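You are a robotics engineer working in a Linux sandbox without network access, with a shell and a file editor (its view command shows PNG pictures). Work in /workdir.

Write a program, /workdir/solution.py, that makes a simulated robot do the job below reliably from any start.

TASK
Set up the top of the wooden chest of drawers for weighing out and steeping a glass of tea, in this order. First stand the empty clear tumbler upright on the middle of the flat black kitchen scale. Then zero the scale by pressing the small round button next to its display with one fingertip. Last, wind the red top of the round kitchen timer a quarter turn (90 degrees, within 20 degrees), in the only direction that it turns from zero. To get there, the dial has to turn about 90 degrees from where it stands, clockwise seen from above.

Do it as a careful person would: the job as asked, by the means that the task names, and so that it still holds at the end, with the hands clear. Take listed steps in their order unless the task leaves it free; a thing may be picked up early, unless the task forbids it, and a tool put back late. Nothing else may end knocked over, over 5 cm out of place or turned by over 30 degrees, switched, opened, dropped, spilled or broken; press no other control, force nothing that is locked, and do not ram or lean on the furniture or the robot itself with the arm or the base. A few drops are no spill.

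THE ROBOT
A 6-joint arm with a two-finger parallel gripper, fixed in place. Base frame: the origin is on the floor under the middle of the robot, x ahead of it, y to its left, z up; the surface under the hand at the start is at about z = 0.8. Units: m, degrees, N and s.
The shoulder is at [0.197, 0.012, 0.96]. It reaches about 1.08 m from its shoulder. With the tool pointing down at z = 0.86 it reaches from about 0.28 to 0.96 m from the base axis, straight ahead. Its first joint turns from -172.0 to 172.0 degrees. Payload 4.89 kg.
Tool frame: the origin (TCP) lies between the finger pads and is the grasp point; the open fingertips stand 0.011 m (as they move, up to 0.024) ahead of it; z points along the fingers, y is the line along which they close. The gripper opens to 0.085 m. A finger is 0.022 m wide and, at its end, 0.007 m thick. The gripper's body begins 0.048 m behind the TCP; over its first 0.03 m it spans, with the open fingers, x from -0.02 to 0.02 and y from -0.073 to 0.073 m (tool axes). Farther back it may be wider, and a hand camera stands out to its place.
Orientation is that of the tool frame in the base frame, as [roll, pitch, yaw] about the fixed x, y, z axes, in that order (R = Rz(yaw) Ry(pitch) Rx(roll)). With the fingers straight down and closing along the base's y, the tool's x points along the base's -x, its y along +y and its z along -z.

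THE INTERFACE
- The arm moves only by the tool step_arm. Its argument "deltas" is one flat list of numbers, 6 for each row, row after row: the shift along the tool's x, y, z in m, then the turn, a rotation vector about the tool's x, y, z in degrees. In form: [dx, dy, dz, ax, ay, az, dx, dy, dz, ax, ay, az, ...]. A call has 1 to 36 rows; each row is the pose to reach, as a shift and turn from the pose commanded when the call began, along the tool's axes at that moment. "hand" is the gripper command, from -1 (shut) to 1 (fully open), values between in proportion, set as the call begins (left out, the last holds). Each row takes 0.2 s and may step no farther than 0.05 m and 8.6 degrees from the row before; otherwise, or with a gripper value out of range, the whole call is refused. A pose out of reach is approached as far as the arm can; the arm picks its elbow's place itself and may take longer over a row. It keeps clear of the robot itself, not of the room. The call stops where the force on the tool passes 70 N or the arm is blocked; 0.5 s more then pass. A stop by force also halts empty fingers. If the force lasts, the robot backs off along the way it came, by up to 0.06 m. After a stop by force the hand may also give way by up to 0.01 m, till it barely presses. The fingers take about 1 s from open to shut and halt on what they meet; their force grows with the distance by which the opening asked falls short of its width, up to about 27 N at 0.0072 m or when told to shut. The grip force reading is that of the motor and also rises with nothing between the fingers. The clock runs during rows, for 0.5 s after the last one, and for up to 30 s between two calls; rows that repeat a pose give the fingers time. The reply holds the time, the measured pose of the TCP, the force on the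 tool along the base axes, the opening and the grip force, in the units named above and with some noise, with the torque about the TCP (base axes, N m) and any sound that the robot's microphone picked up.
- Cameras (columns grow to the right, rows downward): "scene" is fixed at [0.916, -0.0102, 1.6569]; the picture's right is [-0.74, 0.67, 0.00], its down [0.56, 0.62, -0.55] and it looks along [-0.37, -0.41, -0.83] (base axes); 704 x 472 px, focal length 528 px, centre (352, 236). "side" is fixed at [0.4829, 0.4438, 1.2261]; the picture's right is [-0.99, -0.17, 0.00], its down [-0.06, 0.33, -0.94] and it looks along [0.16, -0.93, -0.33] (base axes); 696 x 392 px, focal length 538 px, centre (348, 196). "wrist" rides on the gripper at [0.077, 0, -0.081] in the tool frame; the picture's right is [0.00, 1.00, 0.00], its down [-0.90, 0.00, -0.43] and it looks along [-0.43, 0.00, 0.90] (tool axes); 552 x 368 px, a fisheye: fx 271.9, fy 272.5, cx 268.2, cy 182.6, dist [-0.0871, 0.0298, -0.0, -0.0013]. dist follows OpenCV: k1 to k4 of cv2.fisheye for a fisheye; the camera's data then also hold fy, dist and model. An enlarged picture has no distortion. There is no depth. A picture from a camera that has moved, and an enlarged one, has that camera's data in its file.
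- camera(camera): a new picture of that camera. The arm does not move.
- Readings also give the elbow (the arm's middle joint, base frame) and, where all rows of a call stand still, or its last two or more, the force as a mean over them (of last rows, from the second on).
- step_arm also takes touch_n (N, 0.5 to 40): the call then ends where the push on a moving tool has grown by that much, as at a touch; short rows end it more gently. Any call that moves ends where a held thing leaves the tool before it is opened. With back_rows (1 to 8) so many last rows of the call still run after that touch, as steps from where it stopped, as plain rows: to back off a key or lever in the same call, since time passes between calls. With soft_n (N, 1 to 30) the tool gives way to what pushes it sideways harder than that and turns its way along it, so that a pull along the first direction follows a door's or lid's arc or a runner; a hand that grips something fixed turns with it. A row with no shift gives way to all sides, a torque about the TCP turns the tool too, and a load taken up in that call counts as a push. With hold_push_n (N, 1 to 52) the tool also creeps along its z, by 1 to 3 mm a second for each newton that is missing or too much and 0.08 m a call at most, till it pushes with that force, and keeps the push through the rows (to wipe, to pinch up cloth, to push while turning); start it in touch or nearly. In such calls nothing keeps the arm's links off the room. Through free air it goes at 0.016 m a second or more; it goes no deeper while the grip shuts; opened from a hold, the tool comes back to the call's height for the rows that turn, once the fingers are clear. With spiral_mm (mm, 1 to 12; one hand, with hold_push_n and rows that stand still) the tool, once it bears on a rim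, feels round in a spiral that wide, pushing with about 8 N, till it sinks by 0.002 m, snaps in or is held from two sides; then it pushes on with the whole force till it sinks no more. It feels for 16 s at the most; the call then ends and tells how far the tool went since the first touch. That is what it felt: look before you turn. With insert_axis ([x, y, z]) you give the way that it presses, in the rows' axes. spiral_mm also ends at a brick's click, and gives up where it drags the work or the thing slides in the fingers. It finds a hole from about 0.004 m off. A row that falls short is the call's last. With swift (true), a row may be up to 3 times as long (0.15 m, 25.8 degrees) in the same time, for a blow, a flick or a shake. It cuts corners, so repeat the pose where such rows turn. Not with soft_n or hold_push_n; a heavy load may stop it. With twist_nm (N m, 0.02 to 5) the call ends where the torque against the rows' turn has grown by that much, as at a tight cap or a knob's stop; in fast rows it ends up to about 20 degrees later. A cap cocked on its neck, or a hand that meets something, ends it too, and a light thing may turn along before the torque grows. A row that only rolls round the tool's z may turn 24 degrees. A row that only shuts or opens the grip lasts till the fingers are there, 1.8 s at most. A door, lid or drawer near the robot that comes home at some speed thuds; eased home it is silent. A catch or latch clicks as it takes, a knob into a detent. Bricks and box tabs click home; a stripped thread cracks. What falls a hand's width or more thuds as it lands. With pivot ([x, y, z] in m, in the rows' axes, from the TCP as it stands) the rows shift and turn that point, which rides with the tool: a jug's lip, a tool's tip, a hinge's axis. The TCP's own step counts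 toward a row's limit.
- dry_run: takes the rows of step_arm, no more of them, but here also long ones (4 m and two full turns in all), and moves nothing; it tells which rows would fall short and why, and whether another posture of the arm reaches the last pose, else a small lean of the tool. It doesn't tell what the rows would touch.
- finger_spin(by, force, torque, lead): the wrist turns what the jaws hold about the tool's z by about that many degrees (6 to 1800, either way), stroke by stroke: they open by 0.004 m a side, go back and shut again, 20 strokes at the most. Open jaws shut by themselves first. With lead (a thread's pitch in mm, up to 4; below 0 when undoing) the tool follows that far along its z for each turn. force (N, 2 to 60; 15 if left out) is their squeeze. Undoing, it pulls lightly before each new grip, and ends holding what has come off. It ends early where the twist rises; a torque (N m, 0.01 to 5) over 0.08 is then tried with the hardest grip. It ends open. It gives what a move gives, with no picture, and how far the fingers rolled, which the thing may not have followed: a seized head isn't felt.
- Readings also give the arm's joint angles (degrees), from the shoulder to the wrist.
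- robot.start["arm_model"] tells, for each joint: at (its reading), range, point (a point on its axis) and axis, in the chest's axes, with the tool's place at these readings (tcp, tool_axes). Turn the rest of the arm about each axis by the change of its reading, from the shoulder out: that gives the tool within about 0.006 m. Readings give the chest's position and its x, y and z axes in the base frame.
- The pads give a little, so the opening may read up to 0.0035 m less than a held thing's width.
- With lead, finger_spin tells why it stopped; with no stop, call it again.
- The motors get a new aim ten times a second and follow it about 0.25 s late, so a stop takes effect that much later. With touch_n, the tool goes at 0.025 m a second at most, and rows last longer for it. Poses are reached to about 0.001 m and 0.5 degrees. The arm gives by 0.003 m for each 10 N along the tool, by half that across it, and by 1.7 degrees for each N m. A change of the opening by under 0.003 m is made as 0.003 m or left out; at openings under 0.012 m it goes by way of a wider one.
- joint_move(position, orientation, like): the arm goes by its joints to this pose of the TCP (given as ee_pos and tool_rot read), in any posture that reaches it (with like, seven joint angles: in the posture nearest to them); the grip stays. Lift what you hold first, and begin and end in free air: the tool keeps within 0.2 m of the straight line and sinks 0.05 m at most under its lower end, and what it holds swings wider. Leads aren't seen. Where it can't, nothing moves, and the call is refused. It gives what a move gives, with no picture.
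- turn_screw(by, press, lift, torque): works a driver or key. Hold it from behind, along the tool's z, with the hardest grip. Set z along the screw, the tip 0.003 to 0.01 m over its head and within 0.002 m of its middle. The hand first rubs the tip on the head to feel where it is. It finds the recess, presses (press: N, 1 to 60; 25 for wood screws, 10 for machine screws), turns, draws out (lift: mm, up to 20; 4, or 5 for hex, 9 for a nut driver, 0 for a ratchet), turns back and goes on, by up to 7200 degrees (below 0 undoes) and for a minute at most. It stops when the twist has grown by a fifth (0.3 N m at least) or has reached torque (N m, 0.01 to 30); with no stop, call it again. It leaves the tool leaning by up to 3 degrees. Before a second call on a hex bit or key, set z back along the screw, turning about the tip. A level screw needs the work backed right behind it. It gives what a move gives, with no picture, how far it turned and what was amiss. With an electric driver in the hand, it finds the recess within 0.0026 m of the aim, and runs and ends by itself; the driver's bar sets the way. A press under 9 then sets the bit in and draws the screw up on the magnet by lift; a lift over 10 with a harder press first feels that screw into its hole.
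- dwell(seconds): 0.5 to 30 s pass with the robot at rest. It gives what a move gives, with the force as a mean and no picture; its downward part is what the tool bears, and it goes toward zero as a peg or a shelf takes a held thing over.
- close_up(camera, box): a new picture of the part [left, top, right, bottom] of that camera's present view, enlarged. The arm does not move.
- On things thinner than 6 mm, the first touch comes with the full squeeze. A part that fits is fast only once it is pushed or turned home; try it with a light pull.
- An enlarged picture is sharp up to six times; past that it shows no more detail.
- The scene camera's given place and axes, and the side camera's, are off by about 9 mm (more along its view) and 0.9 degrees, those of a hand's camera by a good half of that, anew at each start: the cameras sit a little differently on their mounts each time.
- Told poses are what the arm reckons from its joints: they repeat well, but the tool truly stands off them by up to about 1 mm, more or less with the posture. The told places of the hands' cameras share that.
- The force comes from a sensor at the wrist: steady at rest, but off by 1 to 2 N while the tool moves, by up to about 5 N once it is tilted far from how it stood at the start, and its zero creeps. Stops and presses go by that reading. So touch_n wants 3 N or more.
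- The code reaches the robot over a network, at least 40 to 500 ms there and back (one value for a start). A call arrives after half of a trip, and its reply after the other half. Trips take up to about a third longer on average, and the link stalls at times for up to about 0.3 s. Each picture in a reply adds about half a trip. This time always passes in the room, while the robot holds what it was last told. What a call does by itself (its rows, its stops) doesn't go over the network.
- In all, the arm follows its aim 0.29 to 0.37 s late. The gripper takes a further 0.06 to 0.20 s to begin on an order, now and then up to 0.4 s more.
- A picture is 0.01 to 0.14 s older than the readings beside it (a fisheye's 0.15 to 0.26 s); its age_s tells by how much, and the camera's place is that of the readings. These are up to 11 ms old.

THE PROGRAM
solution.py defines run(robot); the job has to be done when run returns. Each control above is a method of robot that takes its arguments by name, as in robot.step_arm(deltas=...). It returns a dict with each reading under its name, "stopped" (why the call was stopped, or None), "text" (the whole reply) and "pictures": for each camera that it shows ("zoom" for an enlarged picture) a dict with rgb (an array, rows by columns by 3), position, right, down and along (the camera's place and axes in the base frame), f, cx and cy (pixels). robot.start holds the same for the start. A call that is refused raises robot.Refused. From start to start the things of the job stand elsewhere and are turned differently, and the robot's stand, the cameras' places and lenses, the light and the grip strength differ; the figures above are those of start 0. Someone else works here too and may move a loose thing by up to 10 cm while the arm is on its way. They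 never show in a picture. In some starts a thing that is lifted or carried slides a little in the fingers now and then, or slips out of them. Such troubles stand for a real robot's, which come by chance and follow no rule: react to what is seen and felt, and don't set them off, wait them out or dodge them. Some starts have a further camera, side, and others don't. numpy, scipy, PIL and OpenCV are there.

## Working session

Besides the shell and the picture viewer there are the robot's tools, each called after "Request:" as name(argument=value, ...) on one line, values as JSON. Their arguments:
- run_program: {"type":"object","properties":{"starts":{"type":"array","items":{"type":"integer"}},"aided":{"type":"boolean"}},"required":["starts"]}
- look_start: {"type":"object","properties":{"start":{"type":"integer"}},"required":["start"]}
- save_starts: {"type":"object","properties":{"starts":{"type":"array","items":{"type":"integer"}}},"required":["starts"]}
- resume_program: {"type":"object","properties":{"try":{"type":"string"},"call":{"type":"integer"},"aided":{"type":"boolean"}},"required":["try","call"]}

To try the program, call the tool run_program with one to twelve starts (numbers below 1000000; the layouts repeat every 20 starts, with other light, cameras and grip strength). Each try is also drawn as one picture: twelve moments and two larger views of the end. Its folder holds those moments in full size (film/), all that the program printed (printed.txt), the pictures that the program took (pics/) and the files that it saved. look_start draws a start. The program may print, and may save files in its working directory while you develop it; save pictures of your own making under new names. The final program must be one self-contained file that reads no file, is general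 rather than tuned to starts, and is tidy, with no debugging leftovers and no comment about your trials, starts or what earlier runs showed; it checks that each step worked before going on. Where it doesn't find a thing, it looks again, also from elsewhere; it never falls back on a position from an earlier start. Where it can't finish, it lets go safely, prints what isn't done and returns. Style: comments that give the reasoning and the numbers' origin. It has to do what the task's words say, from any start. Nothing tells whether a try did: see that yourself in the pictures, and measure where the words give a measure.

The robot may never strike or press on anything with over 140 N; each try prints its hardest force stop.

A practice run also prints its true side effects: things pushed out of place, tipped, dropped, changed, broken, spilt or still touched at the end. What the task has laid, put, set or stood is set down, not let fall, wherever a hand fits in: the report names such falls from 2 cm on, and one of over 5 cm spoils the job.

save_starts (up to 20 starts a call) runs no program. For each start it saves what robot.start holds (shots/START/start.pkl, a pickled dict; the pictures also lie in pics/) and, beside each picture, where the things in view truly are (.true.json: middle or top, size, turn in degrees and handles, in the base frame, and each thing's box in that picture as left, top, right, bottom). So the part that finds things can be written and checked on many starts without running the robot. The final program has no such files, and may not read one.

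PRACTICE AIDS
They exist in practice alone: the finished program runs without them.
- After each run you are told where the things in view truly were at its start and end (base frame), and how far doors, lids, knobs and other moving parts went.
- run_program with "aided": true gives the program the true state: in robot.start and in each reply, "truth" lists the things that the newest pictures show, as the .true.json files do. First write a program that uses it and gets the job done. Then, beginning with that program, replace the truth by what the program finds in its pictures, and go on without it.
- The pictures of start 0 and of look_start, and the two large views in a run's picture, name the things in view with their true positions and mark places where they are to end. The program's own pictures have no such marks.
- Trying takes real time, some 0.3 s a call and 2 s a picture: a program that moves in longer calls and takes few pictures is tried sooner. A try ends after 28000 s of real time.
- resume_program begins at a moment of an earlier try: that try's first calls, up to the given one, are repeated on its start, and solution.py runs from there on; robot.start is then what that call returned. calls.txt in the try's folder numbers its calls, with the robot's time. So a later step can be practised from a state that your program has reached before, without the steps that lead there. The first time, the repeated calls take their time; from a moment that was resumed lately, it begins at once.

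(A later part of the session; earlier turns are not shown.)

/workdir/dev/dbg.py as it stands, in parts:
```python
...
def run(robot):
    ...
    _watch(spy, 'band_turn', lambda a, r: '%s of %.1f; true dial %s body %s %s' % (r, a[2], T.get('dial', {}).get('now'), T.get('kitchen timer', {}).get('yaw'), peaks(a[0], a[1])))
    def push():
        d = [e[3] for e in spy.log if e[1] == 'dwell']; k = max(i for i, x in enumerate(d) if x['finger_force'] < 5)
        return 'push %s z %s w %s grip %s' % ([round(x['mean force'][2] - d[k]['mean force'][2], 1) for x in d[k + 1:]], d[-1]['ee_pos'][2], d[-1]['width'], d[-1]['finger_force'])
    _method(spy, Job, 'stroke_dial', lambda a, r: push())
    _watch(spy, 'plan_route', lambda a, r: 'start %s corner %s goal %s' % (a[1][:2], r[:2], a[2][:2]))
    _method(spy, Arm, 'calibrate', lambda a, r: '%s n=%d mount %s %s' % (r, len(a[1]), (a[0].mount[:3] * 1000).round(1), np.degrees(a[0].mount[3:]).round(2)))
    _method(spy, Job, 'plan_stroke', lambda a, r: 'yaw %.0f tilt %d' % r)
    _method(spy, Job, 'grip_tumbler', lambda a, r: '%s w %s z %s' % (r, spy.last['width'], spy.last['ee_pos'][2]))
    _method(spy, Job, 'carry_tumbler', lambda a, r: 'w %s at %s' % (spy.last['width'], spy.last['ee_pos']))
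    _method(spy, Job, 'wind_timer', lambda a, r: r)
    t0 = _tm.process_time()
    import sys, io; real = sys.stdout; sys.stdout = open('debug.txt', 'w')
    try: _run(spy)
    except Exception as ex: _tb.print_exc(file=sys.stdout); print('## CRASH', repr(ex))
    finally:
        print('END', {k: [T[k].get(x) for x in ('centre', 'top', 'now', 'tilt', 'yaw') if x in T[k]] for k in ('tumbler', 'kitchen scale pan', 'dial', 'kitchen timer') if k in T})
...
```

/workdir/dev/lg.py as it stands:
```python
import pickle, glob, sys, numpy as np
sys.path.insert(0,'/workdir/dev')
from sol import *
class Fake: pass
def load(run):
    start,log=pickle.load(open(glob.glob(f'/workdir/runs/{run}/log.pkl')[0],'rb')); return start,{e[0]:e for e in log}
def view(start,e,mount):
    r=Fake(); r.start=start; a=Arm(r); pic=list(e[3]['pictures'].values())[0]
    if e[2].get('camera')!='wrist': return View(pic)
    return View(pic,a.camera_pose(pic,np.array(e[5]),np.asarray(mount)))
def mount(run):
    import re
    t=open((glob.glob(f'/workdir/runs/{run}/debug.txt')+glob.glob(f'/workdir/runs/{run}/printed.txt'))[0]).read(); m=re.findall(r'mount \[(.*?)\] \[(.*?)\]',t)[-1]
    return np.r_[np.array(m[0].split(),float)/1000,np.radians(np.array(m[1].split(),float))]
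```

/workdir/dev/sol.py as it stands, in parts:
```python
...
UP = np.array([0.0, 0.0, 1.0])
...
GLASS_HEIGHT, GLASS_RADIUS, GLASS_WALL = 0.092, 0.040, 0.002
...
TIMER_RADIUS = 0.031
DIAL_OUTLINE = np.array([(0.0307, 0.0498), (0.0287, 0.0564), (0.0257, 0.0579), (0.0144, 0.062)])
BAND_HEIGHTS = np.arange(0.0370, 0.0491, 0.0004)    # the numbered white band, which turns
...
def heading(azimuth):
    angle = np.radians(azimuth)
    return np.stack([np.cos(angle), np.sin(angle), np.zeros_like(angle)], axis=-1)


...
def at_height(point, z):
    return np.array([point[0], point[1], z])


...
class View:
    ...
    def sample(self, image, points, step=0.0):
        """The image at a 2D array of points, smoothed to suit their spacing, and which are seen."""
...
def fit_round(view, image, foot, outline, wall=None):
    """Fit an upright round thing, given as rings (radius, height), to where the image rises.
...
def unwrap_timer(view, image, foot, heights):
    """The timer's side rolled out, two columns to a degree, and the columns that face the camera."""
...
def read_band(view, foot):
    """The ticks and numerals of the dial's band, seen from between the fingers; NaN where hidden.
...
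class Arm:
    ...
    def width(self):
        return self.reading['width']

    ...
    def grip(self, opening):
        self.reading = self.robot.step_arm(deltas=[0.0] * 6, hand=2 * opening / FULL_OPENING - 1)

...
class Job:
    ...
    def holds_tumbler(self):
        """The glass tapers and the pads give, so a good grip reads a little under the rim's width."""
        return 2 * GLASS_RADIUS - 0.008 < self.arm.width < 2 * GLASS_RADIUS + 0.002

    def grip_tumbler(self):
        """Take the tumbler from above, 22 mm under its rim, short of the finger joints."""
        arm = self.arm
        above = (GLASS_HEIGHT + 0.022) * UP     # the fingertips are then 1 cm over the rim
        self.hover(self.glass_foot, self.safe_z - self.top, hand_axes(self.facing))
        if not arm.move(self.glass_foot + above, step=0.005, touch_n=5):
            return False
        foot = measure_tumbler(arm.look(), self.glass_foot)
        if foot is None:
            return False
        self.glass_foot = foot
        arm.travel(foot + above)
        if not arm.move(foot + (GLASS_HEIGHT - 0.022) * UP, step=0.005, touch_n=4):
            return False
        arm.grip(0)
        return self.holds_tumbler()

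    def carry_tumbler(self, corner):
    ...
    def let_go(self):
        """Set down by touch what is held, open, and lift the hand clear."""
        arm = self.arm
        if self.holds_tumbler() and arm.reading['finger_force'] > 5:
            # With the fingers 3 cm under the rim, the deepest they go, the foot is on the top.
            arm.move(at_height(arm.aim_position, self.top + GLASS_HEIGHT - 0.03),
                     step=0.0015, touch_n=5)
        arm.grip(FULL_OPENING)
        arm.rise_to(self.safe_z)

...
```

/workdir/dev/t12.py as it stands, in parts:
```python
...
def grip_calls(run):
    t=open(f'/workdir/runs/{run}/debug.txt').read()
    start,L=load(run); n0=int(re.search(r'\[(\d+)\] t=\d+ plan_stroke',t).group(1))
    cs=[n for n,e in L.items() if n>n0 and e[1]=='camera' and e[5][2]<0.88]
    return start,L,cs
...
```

Request:
run_program(starts=[31], aided=true)

```text
start 31: the program ran to its end; ended at 202 s after 134 calls; force stops 0; side effects: none; picture: runs/016_start31/film.png
truly, at the start (base frame, m): tumbler middle [0.479, -0.367, 0.846], turned 165.0 degrees; kitchen scale pan top [0.677, -0.211, 0.818], turned -135.0 degrees; kitchen scale tare button middle [0.565, -0.176, 0.819], slid to -0.0 (shut 0.0, open 0.002); dial middle [0.931, -0.354, 0.848], turned to 0.0 degrees (shut 0.0, open 355.0); microfibre cloth middle [0.317, -0.623, 0.803], its own corners [[0.313, -0.44, 0.803], [0.139, -0.62, 0.803], [0.319, -0.797, 0.803], [0.492, -0.617, 0.804]], 100% lying open; ink pad middle [0.551, -0.509, 0.808], turned -135.0 degrees; top chest drawer middle [0.436, -0.507, 0.679], slid to 0.0 (shut 0.0, open 0.343); rubber stamp middle [0.651, -0.438, 0.839], turned -135.0 degrees
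truly, at the end (base frame, m): tumbler middle [0.679, -0.211, 0.864], turned 161.0 degrees; kitchen scale pan top [0.677, -0.211, 0.818], turned -135.0 degrees; kitchen scale tare button middle [0.565, -0.176, 0.819], slid to -0.0 (shut 0.0, open 0.002); dial middle [0.93, -0.353, 0.848], turned to 92.6 degrees (shut 0.0, open 355.0); kitchen timer middle [0.93, -0.353, 0.817], turned 13.0 degrees; rubber stamp middle [0.651, -0.438, 0.839], turned -135.0 degrees; kitchen scale middle [0.665, -0.198, 0.809], turned -135.0 degrees; ink pad middle [0.551, -0.509, 0.808], turned -135.0 degrees
truly, parts that move: kitchen scale tare button slides from 0 (shut) to 2 (open) mm: -0 at the start, -0 to 1.6 on the way, -0 at the end; dial turns from 0 (shut) to 355 (open) degrees: 0 at the start, 0 to 93.5 on the way, 92.6 at the end; top chest drawer slides from 0 (shut) to 343 (open) mm: 0 at the start, 0 to 0 on the way, 0 at the end; second chest drawer slides from 0 (shut) to 343 (open) mm: 0 at the start, 0 to 0 on the way, 0 at the end
      ## tumbler moved by [ 0.085  0.078 -0.038] to [ 0.564 -0.289  0.846] tilt 0
      ## tumbler moved by [0.01 0.01 0.  ] to [ 0.574 -0.279  0.846] tilt 0
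END {'tumbler': [[0.679, -0.211, 0.864], 0, 161.0], 'kitchen scale pan': [[0.677, -0.211, 0.818], -135.0], 'dial': [[0.93, -0.353, 0.848], 92.6], 'kitchen timer': [[0.93, -0.353, 0.817], 0, 13.0]}
```

```bash
cd /workdir && sed -n '/plan_route/,/Done: stand/p' runs/016_start31/debug.txt | cut -c1-260; cat > dev/calls.py <<'EOF'
import sys; sys.path.insert(0,'/workdir/dev')
from lg import *
start,L=load(sys.argv[1])
for n in range(int(sys.argv[2]),int(sys.argv[3])+1):
    e=L[n]; r=e[3]; t=e[4].get('tumbler',{})
    print(n,e[1],e[2],r.get('time_s'),r.get('ee_pos'),'w',r.get('width'),'g',r.get('finger_force'),'F',r.get('contact_force'),t.get('centre'),t.get('tilt'),[l[:200] for l in r['text'].split('\n') if l.startswith(('heard','stopped','out of'))])
EOF
python3 dev/calls.py 016_start31 40 52
```

```text
  [36] plan_route: start [ 0.4785 -0.3664] corner [ 0.5483 -0.3031] goal [ 0.6781 -0.2099]
  [39] fit_round: err fwd -0.6 lat -0.3 excess -0.3 share 0.64
[42] t=66 grip_tumbler: True w 0.078 z 0.8699
      ## tumbler moved by [ 0.085  0.078 -0.038] to [ 0.564 -0.289  0.846] tilt 0
    [44] t=70 [0.5471, -0.3038, 0.9081] w 0.0328 F [-0.5, -0.9, 0.0] ['stopped in row 8: the held thing left the tool; the commanded pose is now the measured one']
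[44] t=70 carry_tumbler: w 0.0328 at [0.5471, -0.3038, 0.9081]
      ## tumbler moved by [0.01 0.01 0.  ] to [ 0.574 -0.279  0.846] tilt 0
  [48] fit_round: err fwd -0.2 lat -0.3 excess -0.1 share 0.72
  [50] measure_scale: err fwd 0.7 lat 0.8 yaw -224.7
  [50] plan_route: start [ 0.5736 -0.2791] corner [ 0.6258 -0.245 ] goal [ 0.6781 -0.2109]
  [53] fit_round: err fwd -0.0 lat -0.0 excess 0.0 share 0.66
[56] t=89 grip_tumbler: True w 0.0772 z 0.87
  [60] measure_scale: err fwd 0.6 lat 1.0 yaw -224.3
[61] t=97 carry_tumbler: w 0.0772 at [0.6782, -0.2111, 0.9082]
    [62] t=101 [0.679, -0.2118, 0.888] w 0.0772 F [0.1, 0.5, -2.0] ['stopped in row 17: the force on the tool changed by as much as was asked; the commanded pose now lies on the r']
  [66] fit_round: err fwd -0.0 lat -0.0 excess -0.4 share 0.79
  [68] measure_scale: err fwd 0.9 lat 1.3 yaw -224.6
  [68] same_reading: -0.01
Done: stand the tumbler on the scale.
40 step_arm {} 61.0 [0.4784, -0.3666, 0.9139] w 0.0852 g 0.0 F [0.0, -0.7, 0.0] [0.479, -0.367, 0.846] 0 []
41 step_arm {'touch_n': 4} 63.9 [0.4784, -0.3664, 0.8696] w 0.0852 g 0.0 F [-0.6, -0.4, 0.5] [0.479, -0.367, 0.846] 0 []
42 step_arm {'hand': -1.0} 65.8 [0.4783, -0.3665, 0.8699] w 0.078 g 20.5 F [-0.6, -0.5, 0.1] [0.479, -0.367, 0.846] 0 []
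43 step_arm {} 67.6 [0.4782, -0.3665, 0.9078] w 0.078 g 21.0 F [-0.1, -0.6, -3.2] [0.479, -0.367, 0.884] 0 []
44 step_arm {} 69.8 [0.5471, -0.3038, 0.9081] w 0.0328 g 2.3 F [-0.5, -0.9, 0.0] [0.564, -0.289, 0.846] 0 ['stopped in row 8: the held thing left the tool; the commanded pose is now the measured one']
45 step_arm {'hand': 1.0} 71.8 [0.5471, -0.3038, 0.9079] w 0.0852 g 0.1 F [0.3, -0.6, -0.2] [0.574, -0.279, 0.846] 0 []
46 step_arm {} 73.5 [0.5471, -0.304, 0.9603] w 0.0852 g 0.1 F [-0.1, -0.9, 0.0] [0.574, -0.279, 0.846] 0 []
47 step_arm {} 74.8 [0.547, -0.3041, 1.0004] w 0.0852 g 0.1 F [-0.2, -0.1, -0.2] [0.574, -0.279, 0.846] 0 []
48 camera {'camera': 'wrist'} None None w None g None F None [0.574, -0.279, 0.846] 0 []
49 step_arm {} 76.8 [0.6263, -0.2446, 1.0498] w 0.0852 g 0.0 F [-0.2, -0.7, 0.2] [0.574, -0.279, 0.846] 0 []
50 camera {'camera': 'wrist'} None None w None g None F None [0.574, -0.279, 0.846] 0 []
51 step_arm {} 79.2 [0.5734, -0.2793, 0.9606] w 0.0852 g 0.1 F [-0.3, -0.2, 0.2] [0.574, -0.279, 0.846] 0 []
52 step_arm {'touch_n': 5} 82.3 [0.5738, -0.2794, 0.9141] w 0.0852 g 0.0 F [-0.5, -0.1, 0.2] [0.574, -0.279, 0.846] 0 []
```

```bash
cd /workdir && python3 - <<'EOF'
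p='dev/sol.py'; s=open(p).read()
def rep(old,new):
    global s
    assert s.count(old)==1,(s.count(old),old)
    s=s.replace(old,new)
rep('''        """The glass tapers and the pads give, so a good grip reads a little under the rim's width."""
        return 2 * GLASS_RADIUS - 0.008 < self.arm.width < 2 * GLASS_RADIUS + 0.002
''','''        """The glass tapers and the pads give, so a good grip reads a little under the rim's width."""
        return (2 * GLASS_RADIUS - 0.006 < self.arm.width < 2 * GLASS_RADIUS + 0.002
                and self.arm.reading['finger_force'] > 5)
''')
rep('''        arm.grip(0)
        return self.holds_tumbler()
''','''        # 8 mm short of the glass is the full force. Told to shut, the fingers would go on closing
        # after a slip and drag the tumbler by its rim.
        arm.grip(2 * GLASS_RADIUS - 0.011)
        return self.holds_tumbler()
''')
rep("if self.holds_tumbler() and arm.reading['finger_force'] > 5:","if self.holds_tumbler():")
open(p,'w').write(s)
p='dev/dbg.py'; s=open(p).read()
rep("'%s w %s z %s' % (r, spy.last['width'],","'%s w %s grip %s z %s' % (r, spy.last['width'], spy.last['finger_force'],")
open(p,'w').write(s)
EOF
cat dev/sol.py dev/dbg.py > solution.py
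```

```text
(no output)
```

Request:
run_program(starts=[32,33,34,35,36,37,38,39], aided=true)

```text
start 32: the program ran to its end; ended at 164 s after 105 calls; force stops 0; side effects: none; picture: runs/017_start32/film.png
truly, at the start (base frame, m): tumbler middle [0.524, -0.223, 0.846], turned 36.0 degrees; kitchen scale pan top [0.694, -0.149, 0.818], turned -135.0 degrees; kitchen scale tare button middle [0.581, -0.114, 0.819], slid to -0.0 (shut 0.0, open 0.002); dial middle [0.808, -0.308, 0.848], turned to 0.0 degrees (shut 0.0, open 355.0); kitchen scale middle [0.681, -0.136, 0.809], turned -135.0 degrees; rubber stamp middle [0.667, -0.377, 0.839], turned -135.0 degrees; kitchen timer middle [0.808, -0.308, 0.817], turned 12.0 degrees
truly, at the end (base frame, m): tumbler middle [0.694, -0.149, 0.864], turned 35.0 degrees; kitchen scale pan top [0.694, -0.149, 0.818], turned -135.0 degrees; kitchen scale tare button middle [0.581, -0.114, 0.819], slid to -0.0 (shut 0.0, open 0.002); dial middle [0.808, -0.309, 0.848], turned to 91.1 degrees (shut 0.0, open 355.0); kitchen timer middle [0.808, -0.309, 0.817], turned 10.0 degrees; rubber stamp middle [0.667, -0.377, 0.839], turned -135.0 degrees; kitchen scale middle [0.681, -0.136, 0.809], turned -135.0 degrees; ink pad middle [0.568, -0.447, 0.808], turned -135.0 degrees
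truly, parts that move: kitchen scale tare button slides from 0 (shut) to 2 (open) mm: -0 at the start, -0 to 1.7 on the way, -0 at the end; dial turns from 0 (shut) to 355 (open) degrees: 0 at the start, 0 to 92 on the way, 91.1 at the end; top chest drawer slides from 0 (shut) to 343 (open) mm: 0 at the start, 0 to 0 on the way, 0 at the end; second chest drawer slides from 0 (shut) to 343 (open) mm: 0 at the start, 0 to 0 on the way, 0 at the end
END {'tumbler': [[0.694, -0.149, 0.864], 0, 35.0], 'kitchen scale pan': [[0.694, -0.149, 0.818], -135.0], 'dial': [[0.808, -0.309, 0.848], 91.1], 'kitchen timer': [[0.808, -0.309, 0.817], 0, 10.0]}

start 33: the program ran to its end; ended at 173 s after 114 calls; force stops 0; side effects: none; picture: runs/017_start33/film.png
truly, at the start (base frame, m): tumbler middle [0.489, -0.301, 0.846], turned 141.0 degrees; kitchen scale pan top [0.559, -0.163, 0.818], turned -135.0 degrees; kitchen scale tare button middle [0.446, -0.128, 0.819], slid to -0.0 (shut 0.0, open 0.002); dial middle [0.617, -0.409, 0.848], turned to 0.0 degrees (shut 0.0, open 355.0); kitchen scale middle [0.546, -0.15, 0.809], turned -135.0 degrees
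truly, at the end (base frame, m): tumbler middle [0.558, -0.162, 0.864], turned 138.0 degrees; kitchen scale pan top [0.559, -0.163, 0.818], turned -135.0 degrees; kitchen scale tare button middle [0.446, -0.128, 0.819], slid to -0.0 (shut 0.0, open 0.002); dial middle [0.616, -0.408, 0.848], turned to 116.2 degrees (shut 0.0, open 355.0); kitchen timer middle [0.616, -0.408, 0.817], turned 77.0 degrees; rubber stamp middle [0.532, -0.39, 0.839], turned -135.0 degrees; ink pad middle [0.433, -0.461, 0.808], turned -135.0 degrees; kitchen scale middle [0.546, -0.15, 0.809], turned -135.0 degrees; index card middle [0.389, -0.672, 0.8], turned -45.0 degrees; top chest drawer middle [0.33, -0.471, 0.679], slid to 0.0 (shut 0.0, open 0.343)
truly, parts that move: kitchen scale tare button slides from 0 (shut) to 2 (open) mm: -0 at the start, -0 to 1.6 on the way, -0 at the end; dial turns from 0 (shut) to 355 (open) degrees: 0 at the start, 0 to 117.2 on the way, 116.2 at the end; top chest drawer slides from 0 (shut) to 343 (open) mm: 0 at the start, 0 to 0 on the way, 0 at the end
END {'tumbler': [[0.558, -0.162, 0.864], 0, 138.0], 'kitchen scale pan': [[0.559, -0.163, 0.818], -135.0], 'dial': [[0.616, -0.408, 0.848], 116.2], 'kitchen timer': [[0.616, -0.408, 0.817], 0, 77.0]}

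start 34: the program ran to its end; ended at 180 s after 105 calls; force stops 0; side effects: none; picture: runs/017_start34/film.png
truly, at the start (base frame, m): tumbler middle [0.441, -0.38, 0.846], turned -43.0 degrees; kitchen scale pan top [0.715, -0.248, 0.818], turned -135.0 degrees; kitchen scale tare button middle [0.603, -0.213, 0.819], slid to -0.0 (shut 0.0, open 0.002); dial middle [0.871, -0.331, 0.848], turned to 0.0 degrees (shut 0.0, open 355.0); kitchen scale middle [0.702, -0.235, 0.809], turned -135.0 degrees
truly, at the end (base frame, m): tumbler middle [0.716, -0.248, 0.864], turned -43.0 degrees; kitchen scale pan top [0.715, -0.248, 0.818], turned -135.0 degrees; kitchen scale tare button middle [0.603, -0.213, 0.819], slid to -0.0 (shut 0.0, open 0.002); dial middle [0.871, -0.33, 0.848], turned to 90.8 degrees (shut 0.0, open 355.0); kitchen timer middle [0.871, -0.33, 0.817], turned 41.0 degrees; kitchen scale middle [0.702, -0.235, 0.809], turned -135.0 degrees; rubber stamp middle [0.688, -0.476, 0.839], turned -135.0 degrees; ink pad middle [0.589, -0.546, 0.808], turned -135.0 degrees
truly, parts that move: kitchen scale tare button slides from 0 (shut) to 2 (open) mm: -0 at the start, -0 to 1.6 on the way, -0 at the end; dial turns from 0 (shut) to 355 (open) degrees: 0 at the start, 0 to 91.9 on the way, 90.8 at the end; top chest drawer slides from 0 (shut) to 343 (open) mm: 0 at the start, 0 to 0 on the way, 0 at the end
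END {'tumbler': [[0.716, -0.248, 0.864], 0, -43.0], 'kitchen scale pan': [[0.715, -0.248, 0.818], -135.0], 'dial': [[0.871, -0.33, 0.848], 90.8], 'kitchen timer': [[0.871, -0.33, 0.817], 0, 41.0]}

start 35: the program ran to its end; ended at 154 s after 105 calls; force stops 0; side effects: none; picture: runs/017_start35/film.png
truly, at the start (base frame, m): tumbler middle [0.375, -0.456, 0.846], turned 44.0 degrees; kitchen scale pan top [0.633, -0.237, 0.818], turned -135.0 degrees; kitchen scale tare button middle [0.52, -0.202, 0.819], slid to -0.0 (shut 0.0, open 0.002); dial middle [0.808, -0.298, 0.848], turned to 0.0 degrees (shut 0.0, open 355.0); kitchen scale middle [0.62, -0.224, 0.809], turned -135.0 degrees
truly, at the end (base frame, m): tumbler middle [0.633, -0.236, 0.864], turned 44.0 degrees; kitchen scale pan top [0.633, -0.237, 0.818], turned -135.0 degrees; kitchen scale tare button middle [0.52, -0.202, 0.819], slid to -0.0 (shut 0.0, open 0.002); dial middle [0.808, -0.298, 0.848], turned to 92.8 degrees (shut 0.0, open 355.0); kitchen timer middle [0.808, -0.298, 0.817], turned 41.0 degrees; kitchen scale middle [0.62, -0.224, 0.809], turned -135.0 degrees; rubber stamp middle [0.606, -0.465, 0.839], turned -135.0 degrees; ink pad middle [0.507, -0.535, 0.808], turned -135.0 degrees
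truly, parts that move: kitchen scale tare button slides from 0 (shut) to 2 (open) mm: -0 at the start, -0 to 1.6 on the way, -0 at the end; dial turns from 0 (shut) to 355 (open) degrees: 0 at the start, 0 to 93.7 on the way, 92.8 at the end; top chest drawer slides from 0 (shut) to 343 (open) mm: 0 at the start, 0 to 0 on the way, 0 at the end; second chest drawer slides from 0 (shut) to 343 (open) mm: 0 at the start, 0 to 0 on the way, 0 at the end
END {'tumbler': [[0.633, -0.236, 0.864], 0, 44.0], 'kitchen scale pan': [[0.633, -0.237, 0.818], -135.0], 'dial': [[0.808, -0.298, 0.848], 92.8], 'kitchen timer': [[0.808, -0.298, 0.817], 0, 41.0]}

start 36: the program ran to its end; ended at 156 s after 107 calls; force stops 0; side effects: none; picture: runs/017_start36/film.png
truly, at the start (base frame, m): tumbler middle [0.422, -0.462, 0.846], turned 9.0 degrees; kitchen scale pan top [0.722, -0.255, 0.818], turned -135.0 degrees; kitchen scale tare button middle [0.61, -0.22, 0.819], slid to -0.0 (shut 0.0, open 0.002); dial middle [0.669, -0.397, 0.848], turned to 0.0 degrees (shut 0.0, open 355.0); kitchen scale middle [0.709, -0.242, 0.809], turned -135.0 degrees; kitchen timer middle [0.669, -0.397, 0.817], turned -31.0 degrees
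truly, at the end (base frame, m): tumbler middle [0.723, -0.255, 0.864], turned 9.0 degrees; kitchen scale pan top [0.722, -0.255, 0.818], turned -135.0 degrees; kitchen scale tare button middle [0.61, -0.22, 0.819], slid to -0.0 (shut 0.0, open 0.002); dial middle [0.669, -0.397, 0.848], turned to 91.9 degrees (shut 0.0, open 355.0); kitchen timer middle [0.669, -0.397, 0.817], turned -32.0 degrees; ink pad middle [0.596, -0.553, 0.808], turned -135.0 degrees; rubber stamp middle [0.695, -0.483, 0.839], turned -135.0 degrees; kitchen scale middle [0.709, -0.242, 0.809], turned -135.0 degrees; index card middle [0.46, -0.672, 0.8], turned -45.0 degrees; top chest drawer middle [0.401, -0.471, 0.679], slid to 0.0 (shut 0.0, open 0.343); microfibre cloth middle [0.282, -0.588, 0.803], its own corners [[0.277, -0.405, 0.803], [0.104, -0.584, 0.803], [0.284, -0.761, 0.803], [0.457, -0.582, 0.804]], 100% lying open
truly, parts that move: kitchen scale tare button slides from 0 (shut) to 2 (open) mm: -0 at the start, -0 to 1.7 on the way, -0 at the end; dial turns from 0 (shut) to 355 (open) degrees: 0 at the start, 0 to 93.1 on the way, 91.9 at the end; top chest drawer slides from 0 (shut) to 343 (open) mm: 0 at the start, 0 to 0 on the way, 0 at the end; second chest drawer slides from 0 (shut) to 343 (open) mm: 0 at the start, 0 to 0 on the way, 0 at the end
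END {'tumbler': [[0.723, -0.255, 0.864], 0, 9.0], 'kitchen scale pan': [[0.722, -0.255, 0.818], -135.0], 'dial': [[0.669, -0.397, 0.848], 91.9], 'kitchen timer': [[0.669, -0.397, 0.817], 0, -32.0]}

start 37: the program ran to its end; ended at 186 s after 125 calls; force stops 0; side effects: none; picture: runs/017_start37/film.png
truly, at the start (base frame, m): tumbler middle [0.535, -0.258, 0.846], turned 98.0 degrees; kitchen scale pan top [0.718, -0.181, 0.818], turned -135.0 degrees; kitchen scale tare button middle [0.606, -0.146, 0.819], slid to -0.0 (shut 0.0, open 0.002); dial middle [0.908, -0.284, 0.848], turned to 0.0 degrees (shut 0.0, open 355.0)
truly, at the end (base frame, m): tumbler middle [0.72, -0.181, 0.864], turned 101.0 degrees; kitchen scale pan top [0.718, -0.181, 0.818], turned -135.0 degrees; kitchen scale tare button middle [0.606, -0.146, 0.819], slid to -0.0 (shut 0.0, open 0.002); dial middle [0.908, -0.284, 0.848], turned to 90.7 degrees (shut 0.0, open 355.0); kitchen timer middle [0.908, -0.284, 0.817], turned 138.0 degrees; kitchen scale middle [0.706, -0.168, 0.809], turned -135.0 degrees; rubber stamp middle [0.692, -0.409, 0.839], turned -135.0 degrees
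truly, parts that move: kitchen scale tare button slides from 0 (shut) to 2 (open) mm: -0 at the start, -0 to 1.7 on the way, -0 at the end; dial turns from 0 (shut) to 355 (open) degrees: 0 at the start, 0 to 92.4 on the way, 90.7 at the end; top chest drawer slides from 0 (shut) to 343 (open) mm: 0 at the start, 0 to 0 on the way, 0 at the end; second chest drawer slides from 0 (shut) to 343 (open) mm: 0 at the start, 0 to 0 on the way, 0 at the end
      ## tumbler moved by [0.001 0.001 0.002] to [ 0.536 -0.257  0.848] tilt 4
      ## tumbler moved by [-0.003 -0.002 -0.002] to [ 0.533 -0.259  0.846] tilt 0
END {'tumbler': [[0.72, -0.181, 0.864], 0, 101.0], 'kitchen scale pan': [[0.718, -0.181, 0.818], -135.0], 'dial': [[0.908, -0.284, 0.848], 90.7], 'kitchen timer': [[0.908, -0.284, 0.817], 0, 138.0]}

start 38: the program ran to its end; ended at 168 s after 105 calls; force stops 0; side effects: none; picture: runs/017_start38/film.png
truly, at the start (base frame, m): tumbler middle [0.49, -0.276, 0.846], turned 63.0 degrees; kitchen scale pan top [0.627, -0.16, 0.818], turned -135.0 degrees; kitchen scale tare button middle [0.514, -0.125, 0.819], slid to -0.0 (shut 0.0, open 0.002); dial middle [0.726, -0.301, 0.848], turned to 0.0 degrees (shut 0.0, open 355.0); ink pad middle [0.501, -0.458, 0.808], turned -135.0 degrees; rubber stamp middle [0.6, -0.387, 0.839], turned -135.0 degrees; microfibre cloth middle [0.282, -0.588, 0.803], its own corners [[0.277, -0.405, 0.803], [0.104, -0.584, 0.803], [0.284, -0.761, 0.803], [0.457, -0.582, 0.804]], 100% lying open; top chest drawer middle [0.401, -0.471, 0.679], slid to 0.0 (shut 0.0, open 0.343); index card middle [0.46, -0.672, 0.8], turned -45.0 degrees; kitchen scale middle [0.614, -0.147, 0.809], turned -135.0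 degrees; kitchen timer middle [0.726, -0.301, 0.817], turned -78.0 degrees
truly, at the end (base frame, m): tumbler middle [0.626, -0.159, 0.864], turned 57.0 degrees; kitchen scale pan top [0.627, -0.16, 0.818], turned -135.0 degrees; kitchen scale tare button middle [0.514, -0.125, 0.819], slid to -0.0 (shut 0.0, open 0.002); dial middle [0.725, -0.301, 0.848], turned to 91.6 degrees (shut 0.0, open 355.0); rubber stamp middle [0.6, -0.387, 0.839], turned -135.0 degrees; kitchen timer middle [0.725, -0.301, 0.817], turned -80.0 degrees; kitchen scale middle [0.614, -0.147, 0.809], turned -135.0 degrees; ink pad middle [0.501, -0.458, 0.808], turned -135.0 degrees; top chest drawer middle [0.401, -0.471, 0.679], slid to 0.0 (shut 0.0, open 0.343); index card middle [0.46, -0.672, 0.8], turned -45.0 degrees
truly, parts that move: kitchen scale tare button slides from 0 (shut) to 2 (open) mm: -0 at the start, -0 to 1.6 on the way, -0 at the end; dial turns from 0 (shut) to 355 (open) degrees: 0 at the start, 0 to 93.4 on the way, 91.6 at the end; top chest drawer slides from 0 (shut) to 343 (open) mm: 0 at the start, 0 to 0 on the way, 0 at the end; second chest drawer slides from 0 (shut) to 343 (open) mm: 0 at the start, 0 to 0 on the way, 0 at the end
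      ## slid in hand by [-0.0004 -0.0005 -0.0011], now [-0.0003  0.0003 -0.0244] tilt 1
      ## slid in hand by [-0.0008  0.0019  0.0054], now [-0.0011  0.0022 -0.019 ] tilt 4
      ## slid in hand by [ 0.0004 -0.0006  0.0006], now [-0.0007  0.0016 -0.0184] tilt 4
      ## slid in hand by [ 0.     -0.     -0.0001], now [-0.0007  0.0016 -0.0185] tilt 4
      ## slid in hand by [ 0.      0.0004 -0.0004], now [-0.0007  0.002  -0.0189] tilt 4
      ## tumbler moved by [ 0.001 -0.001 -0.002] to [ 0.626 -0.159  0.864] tilt 0
END {'tumbler': [[0.626, -0.159, 0.864], 0, 57.0], 'kitchen scale pan': [[0.627, -0.16, 0.818], -135.0], 'dial': [[0.725, -0.301, 0.848], 91.6], 'kitchen timer': [[0.725, -0.301, 0.817], 0, -80.0]}

start 39: the program ran to its end; ended at 184 s after 122 calls; force stops 0; side effects: none; picture: runs/017_start39/film.png
truly, at the start (base frame, m): tumbler middle [0.382, -0.337, 0.846], turned 142.0 degrees; kitchen scale pan top [0.718, -0.18, 0.818], turned -135.0 degrees; kitchen scale tare button middle [0.605, -0.146, 0.819], slid to -0.0 (shut 0.0, open 0.002); dial middle [0.757, -0.339, 0.848], turned to 0.0 degrees (shut 0.0, open 355.0); rubber stamp middle [0.691, -0.408, 0.839], turned -135.0 degrees; ink pad middle [0.592, -0.479, 0.808], turned -135.0 degrees; kitchen timer middle [0.757, -0.339, 0.817], turned 143.0 degrees; kitchen scale middle [0.705, -0.168, 0.809], turned -135.0 degrees; index card middle [0.46, -0.601, 0.8], turned -45.0 degrees; top chest drawer middle [0.401, -0.401, 0.679], slid to 0.0 (shut 0.0, open 0.343); microfibre cloth middle [0.282, -0.517, 0.803], its own corners [[0.277, -0.334, 0.803], [0.104, -0.514, 0.803], [0.284, -0.691, 0.803], [0.457, -0.511, 0.804]], 100% lying open
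truly, at the end (base frame, m): tumbler middle [0.72, -0.182, 0.864], turned 144.0 degrees; kitchen scale pan top [0.718, -0.18, 0.818], turned -135.0 degrees; kitchen scale tare button middle [0.605, -0.146, 0.819], slid to -0.0 (shut 0.0, open 0.002); dial middle [0.758, -0.34, 0.848], turned to 90.8 degrees (shut 0.0, open 355.0); kitchen scale middle [0.705, -0.168, 0.809], turned -135.0 degrees; kitchen timer middle [0.758, -0.34, 0.817], turned 142.0 degrees; rubber stamp middle [0.691, -0.408, 0.839], turned -135.0 degrees; ink pad middle [0.592, -0.479, 0.808], turned -135.0 degrees
truly, parts that move: kitchen scale tare button slides from 0 (shut) to 2 (open) mm: -0 at the start, -0 to 1.7 on the way, -0 at the end; dial turns from 0 (shut) to 355 (open) degrees: 0 at the start, 0 to 92.4 on the way, 90.8 at the end; top chest drawer slides from 0 (shut) to 343 (open) mm: 0 at the start, 0 to 0 on the way, 0 at the end
      ## tumbler moved by [ 0.08 -0.02  0.  ] to [ 0.462 -0.357  0.846] tilt 0
      ## tumbler moved by [ 0.017 -0.004  0.   ] to [ 0.479 -0.361  0.846] tilt 0
END {'tumbler': [[0.72, -0.182, 0.864], 0, 144.0], 'kitchen scale pan': [[0.718, -0.18, 0.818], -135.0], 'dial': [[0.758, -0.34, 0.848], 90.8], 'kitchen timer': [[0.758, -0.34, 0.817], 0, 142.0]}
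```

```bash
cd /workdir && sed -n '/Done: zero/,$p' runs/017_start33/debug.txt | cut -c1-200; echo; sed -n '/plan_route/,/Done: stand/p' runs/017_start37/debug.txt | cut -c1-220; echo;  sed -n '/plan_route/,/Done: stand/p' runs/017_start38/debug.txt | cut -c1-220; grep -h grip_tumbler runs/017*/debug.txt
```

```text
Done: zero the scale.
  [50] fit_round: err fwd 0.2 lat -0.3 excess -0.1 share 0.91
  [50] find_wall: [-45.611   0.855]
  [52] fit_round: err fwd 0.5 lat 0.6 excess -0.4 share 0.78
  [53] find_mark: None body yaw 79.0
  [55] fit_round: err fwd -0.7 lat -0.5 excess -0.2 share 0.99
  [56] find_mark: None body yaw 79.0
[60] t=93 plan_stroke: yaw -33 tilt 0
  [64] fit_round: err fwd -0.7 lat 0.7 excess 0.2 share 0.93
  [66] fit_round: err fwd 0.1 lat 0.9 excess 0.8 share 0.52
[72] t=113 stroke_dial: push [8.3] z 0.8609 w 0.0614 grip 24.0
  [75] fit_round: err fwd 0.1 lat 0.7 excess 0.7 share 0.53
  [75] band_turn: 0.5 of 25.0; true dial 24.2 body 79.0 [(-5.5, 0.71), (0.5, 0.66), (24.5, 0.66)]
[81] t=126 stroke_dial: push [8.3] z 0.8617 w 0.0621 grip 23.5
  [84] fit_round: err fwd 0.0 lat 1.2 excess 0.6 share 0.53
  [84] band_turn: 24.5 of 25.0; true dial 48.1 body 78.0 [(24.5, 0.76), (-5.5, 0.68), (18.5, 0.51)]
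[90] t=139 stroke_dial: push [8.2] z 0.8616 w 0.0611 grip 23.7
  [93] fit_round: err fwd 0.1 lat 0.2 excess 0.5 share 0.58
  [93] band_turn: 24.5 of 25.0; true dial 72.1 body 78.0 [(24.5, 0.77), (19.0, 0.4), (-5.5, 0.37)]
[99] t=152 stroke_dial: push [8.2] z 0.8614 w 0.0621 grip 23.9
  [102] fit_round: err fwd -0.3 lat 1.0 excess 0.6 share 0.57
  [102] band_turn: 24.0 of 25.0; true dial 96.2 body 78.0 [(24.0, 0.86), (29.5, 0.35), (19.0, 0.33)]
[108] t=165 stroke_dial: push [8.3] z 0.8617 w 0.0621 grip 24.0
  [111] fit_round: err fwd 0.9 lat 0.5 excess 0.7 share 0.56
  [111] band_turn: 21.0 of 21.5; true dial 116.7 body 77.0 [(21.0, 0.54), (27.5, 0.37), (33.0, 0.23)]
[114] t=173 wind_timer: 94.5
Done: wind the timer.
END {'tumbler': [[0.558, -0.162, 0.864], 0, 138.0], 'kitchen scale pan': [[0.559, -0.163, 0.818], -135.0], 'dial': [[0.616, -0.408, 0.848], 116.2], 'kitchen timer': [[0.616, -0.408, 0.817], 0, 77.0]}
cpu 11 s

  [21] plan_route: start [ 0.5358 -0.2581] corner [ 0.5527 -0.265 ] goal [ 0.7196 -0.1818]
  [24] fit_round: err fwd 0.1 lat 0.6 excess -0.7 share 0.83
[27] t=44 grip_tumbler: True w 0.079 grip 22.1 z 0.8716
      ## tumbler moved by [0.001 0.001 0.002] to [ 0.536 -0.257  0.848] tilt 4
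    [28] t=45 [0.5352, -0.258, 0.9093] w 0.0698 F [-1.2, -0.4, 0.1] ['stopped in row 5: the held thing left the tool; the commanded pose is now the measured one']
[28] t=45 carry_tumbler: w 0.0698 at [0.5352, -0.258, 0.9093]
      ## tumbler moved by [-0.003 -0.002 -0.002] to [ 0.533 -0.259  0.846] tilt 0
  [32] fit_round: err fwd 0.7 lat 0.9 excess -0.9 share 0.87
  [34] measure_scale: err fwd 1.6 lat 1.0 yaw -225.2
  [34] plan_route: start [ 0.5341 -0.2589] corner [ 0.552  -0.2652] goal [ 0.7198 -0.1815]
  [37] fit_round: err fwd 0.3 lat 0.5 excess -0.7 share 0.82
[40] t=63 grip_tumbler: True w 0.0787 grip 21.0 z 0.8707
  [44] measure_scale: err fwd 1.9 lat 1.1 yaw -225.1
[45] t=72 carry_tumbler: w 0.0787 at [0.72, -0.1811, 0.9088]
    [46] t=76 [0.7203, -0.1809, 0.8888] w 0.0787 F [0.0, 0.4, -2.2] ['stopped in row 17: the force on the tool changed by as much as was asked; the commanded pose now lies on the r']
  [50] fit_round: err fwd 0.2 lat 0.3 excess -0.9 share 0.89
  [52] measure_scale: err fwd 1.4 lat 1.1 yaw -225.1
  [52] same_reading: 0.00
Done: stand the tumbler on the scale.

  [21] plan_route: start [ 0.4892 -0.2762] corner [ 0.5575 -0.2181] goal [ 0.6258 -0.16  ]
  [24] fit_round: err fwd 0.1 lat -0.4 excess 0.2 share 0.91
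[27] t=47 grip_tumbler: True w 0.0785 grip 34.1 z 0.8693
      ## slid in hand by [-0.0004 -0.0005 -0.0011], now [-0.0003  0.0003 -0.0244] tilt 1
      ## slid in hand by [-0.0008  0.0019  0.0054], now [-0.0011  0.0022 -0.019 ] tilt 4
      ## slid in hand by [ 0.0004 -0.0006  0.0006], now [-0.0007  0.0016 -0.0184] tilt 4
  [31] measure_scale: err fwd -1.2 lat -0.6 yaw -225.2
      ## slid in hand by [ 0.     -0.     -0.0001], now [-0.0007  0.0016 -0.0185] tilt 4
[32] t=57 carry_tumbler: w 0.077 at [0.6247, -0.1596, 0.9065]
      ## slid in hand by [ 0.      0.0004 -0.0004], now [-0.0007  0.002  -0.0189] tilt 4
    [33] t=61 [0.6257, -0.16, 0.8849] w 0.077 F [0.1, 0.6, -2.1] ['stopped in row 18: the force on the tool changed by as much as was asked; the commanded pose now lies on the r']
      ## tumbler moved by [ 0.001 -0.001 -0.002] to [ 0.626 -0.159  0.864] tilt 0
  [37] fit_round: err fwd -0.7 lat -0.9 excess -0.3 share 0.83
  [39] measure_scale: err fwd -0.3 lat -1.2 yaw -225.3
  [39] same_reading: -0.02
Done: stand the tumbler on the scale.
[27] t=44 grip_tumbler: True w 0.078 grip 28.0 z 0.87
[27] t=44 grip_tumbler: True w 0.0787 grip 20.9 z 0.8697
[27] t=50 grip_tumbler: True w 0.078 grip 17.6 z 0.8719
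[27] t=43 grip_tumbler: True w 0.0792 grip 24.9 z 0.8698
[29] t=46 grip_tumbler: True w 0.078 grip 22.2 z 0.869
[27] t=44 grip_tumbler: True w 0.079 grip 22.1 z 0.8716
[40] t=63 grip_tumbler: True w 0.0787 grip 21.0 z 0.8707
[27] t=47 grip_tumbler: True w 0.0785 grip 34.1 z 0.8693
[26] t=41 grip_tumbler: False w 0.0852 grip 0.1 z 0.914
[38] t=60 grip_tumbler: True w 0.0787 grip 28.0 z 0.8706
```

```bash
cd /workdir && cat > dev/t16.py <<'EOF'
import sys,re; sys.path.insert(0,'/workdir/dev')
from t12 import *
import sol
rows=[]
for run in sys.argv[1:]:
    start,L,cs=grip_calls(run); m=mount(run); t=open(f'/workdir/runs/{run}/debug.txt').read()
    top=float(re.findall(r'calibrate: (\S+)',t)[-1])-0.0185
    for c in cs:
        v=view(start,L[c],m); th=L[c][4]; tr=at_height(th['dial']['centre'],top)
        b=read_band(v,tr); foot, excess, share = fit_round(v, -v.redness, tr, DIAL_OUTLINE)
        foot = foot + (v.position - foot - DIAL_OUTLINE[0, 1] * UP) * excess / (TIMER_RADIUS + excess)
        rgb,_=unwrap_timer(v,v.rgb,foot,BAND_HEIGHTS) if False else v.sample(v.rgb, foot + TIMER_RADIUS * heading(np.arange(0,360,.5)) + BAND_HEIGHTS[:, None, None] * UP)
        a=(255*(rgb/255)**0.7).astype(np.uint8)[::-1,130:450]; k=np.nan_to_num(255-b[::-1]*600,nan=128).clip(0,255).astype(np.uint8)[:,130:450]
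        rows.append(np.pad(np.hstack([a,np.dstack([k]*3)]),((1,1),(0,0),(0,0))))
im=np.vstack(rows); cv2.imwrite('/workdir/pics/a.png',cv2.resize(im,None,fx=2,fy=2)[...,::-1])
EOF
python3 dev/t16.py 017_start33 015_start29 017_start37
```

```text
(no output)
```

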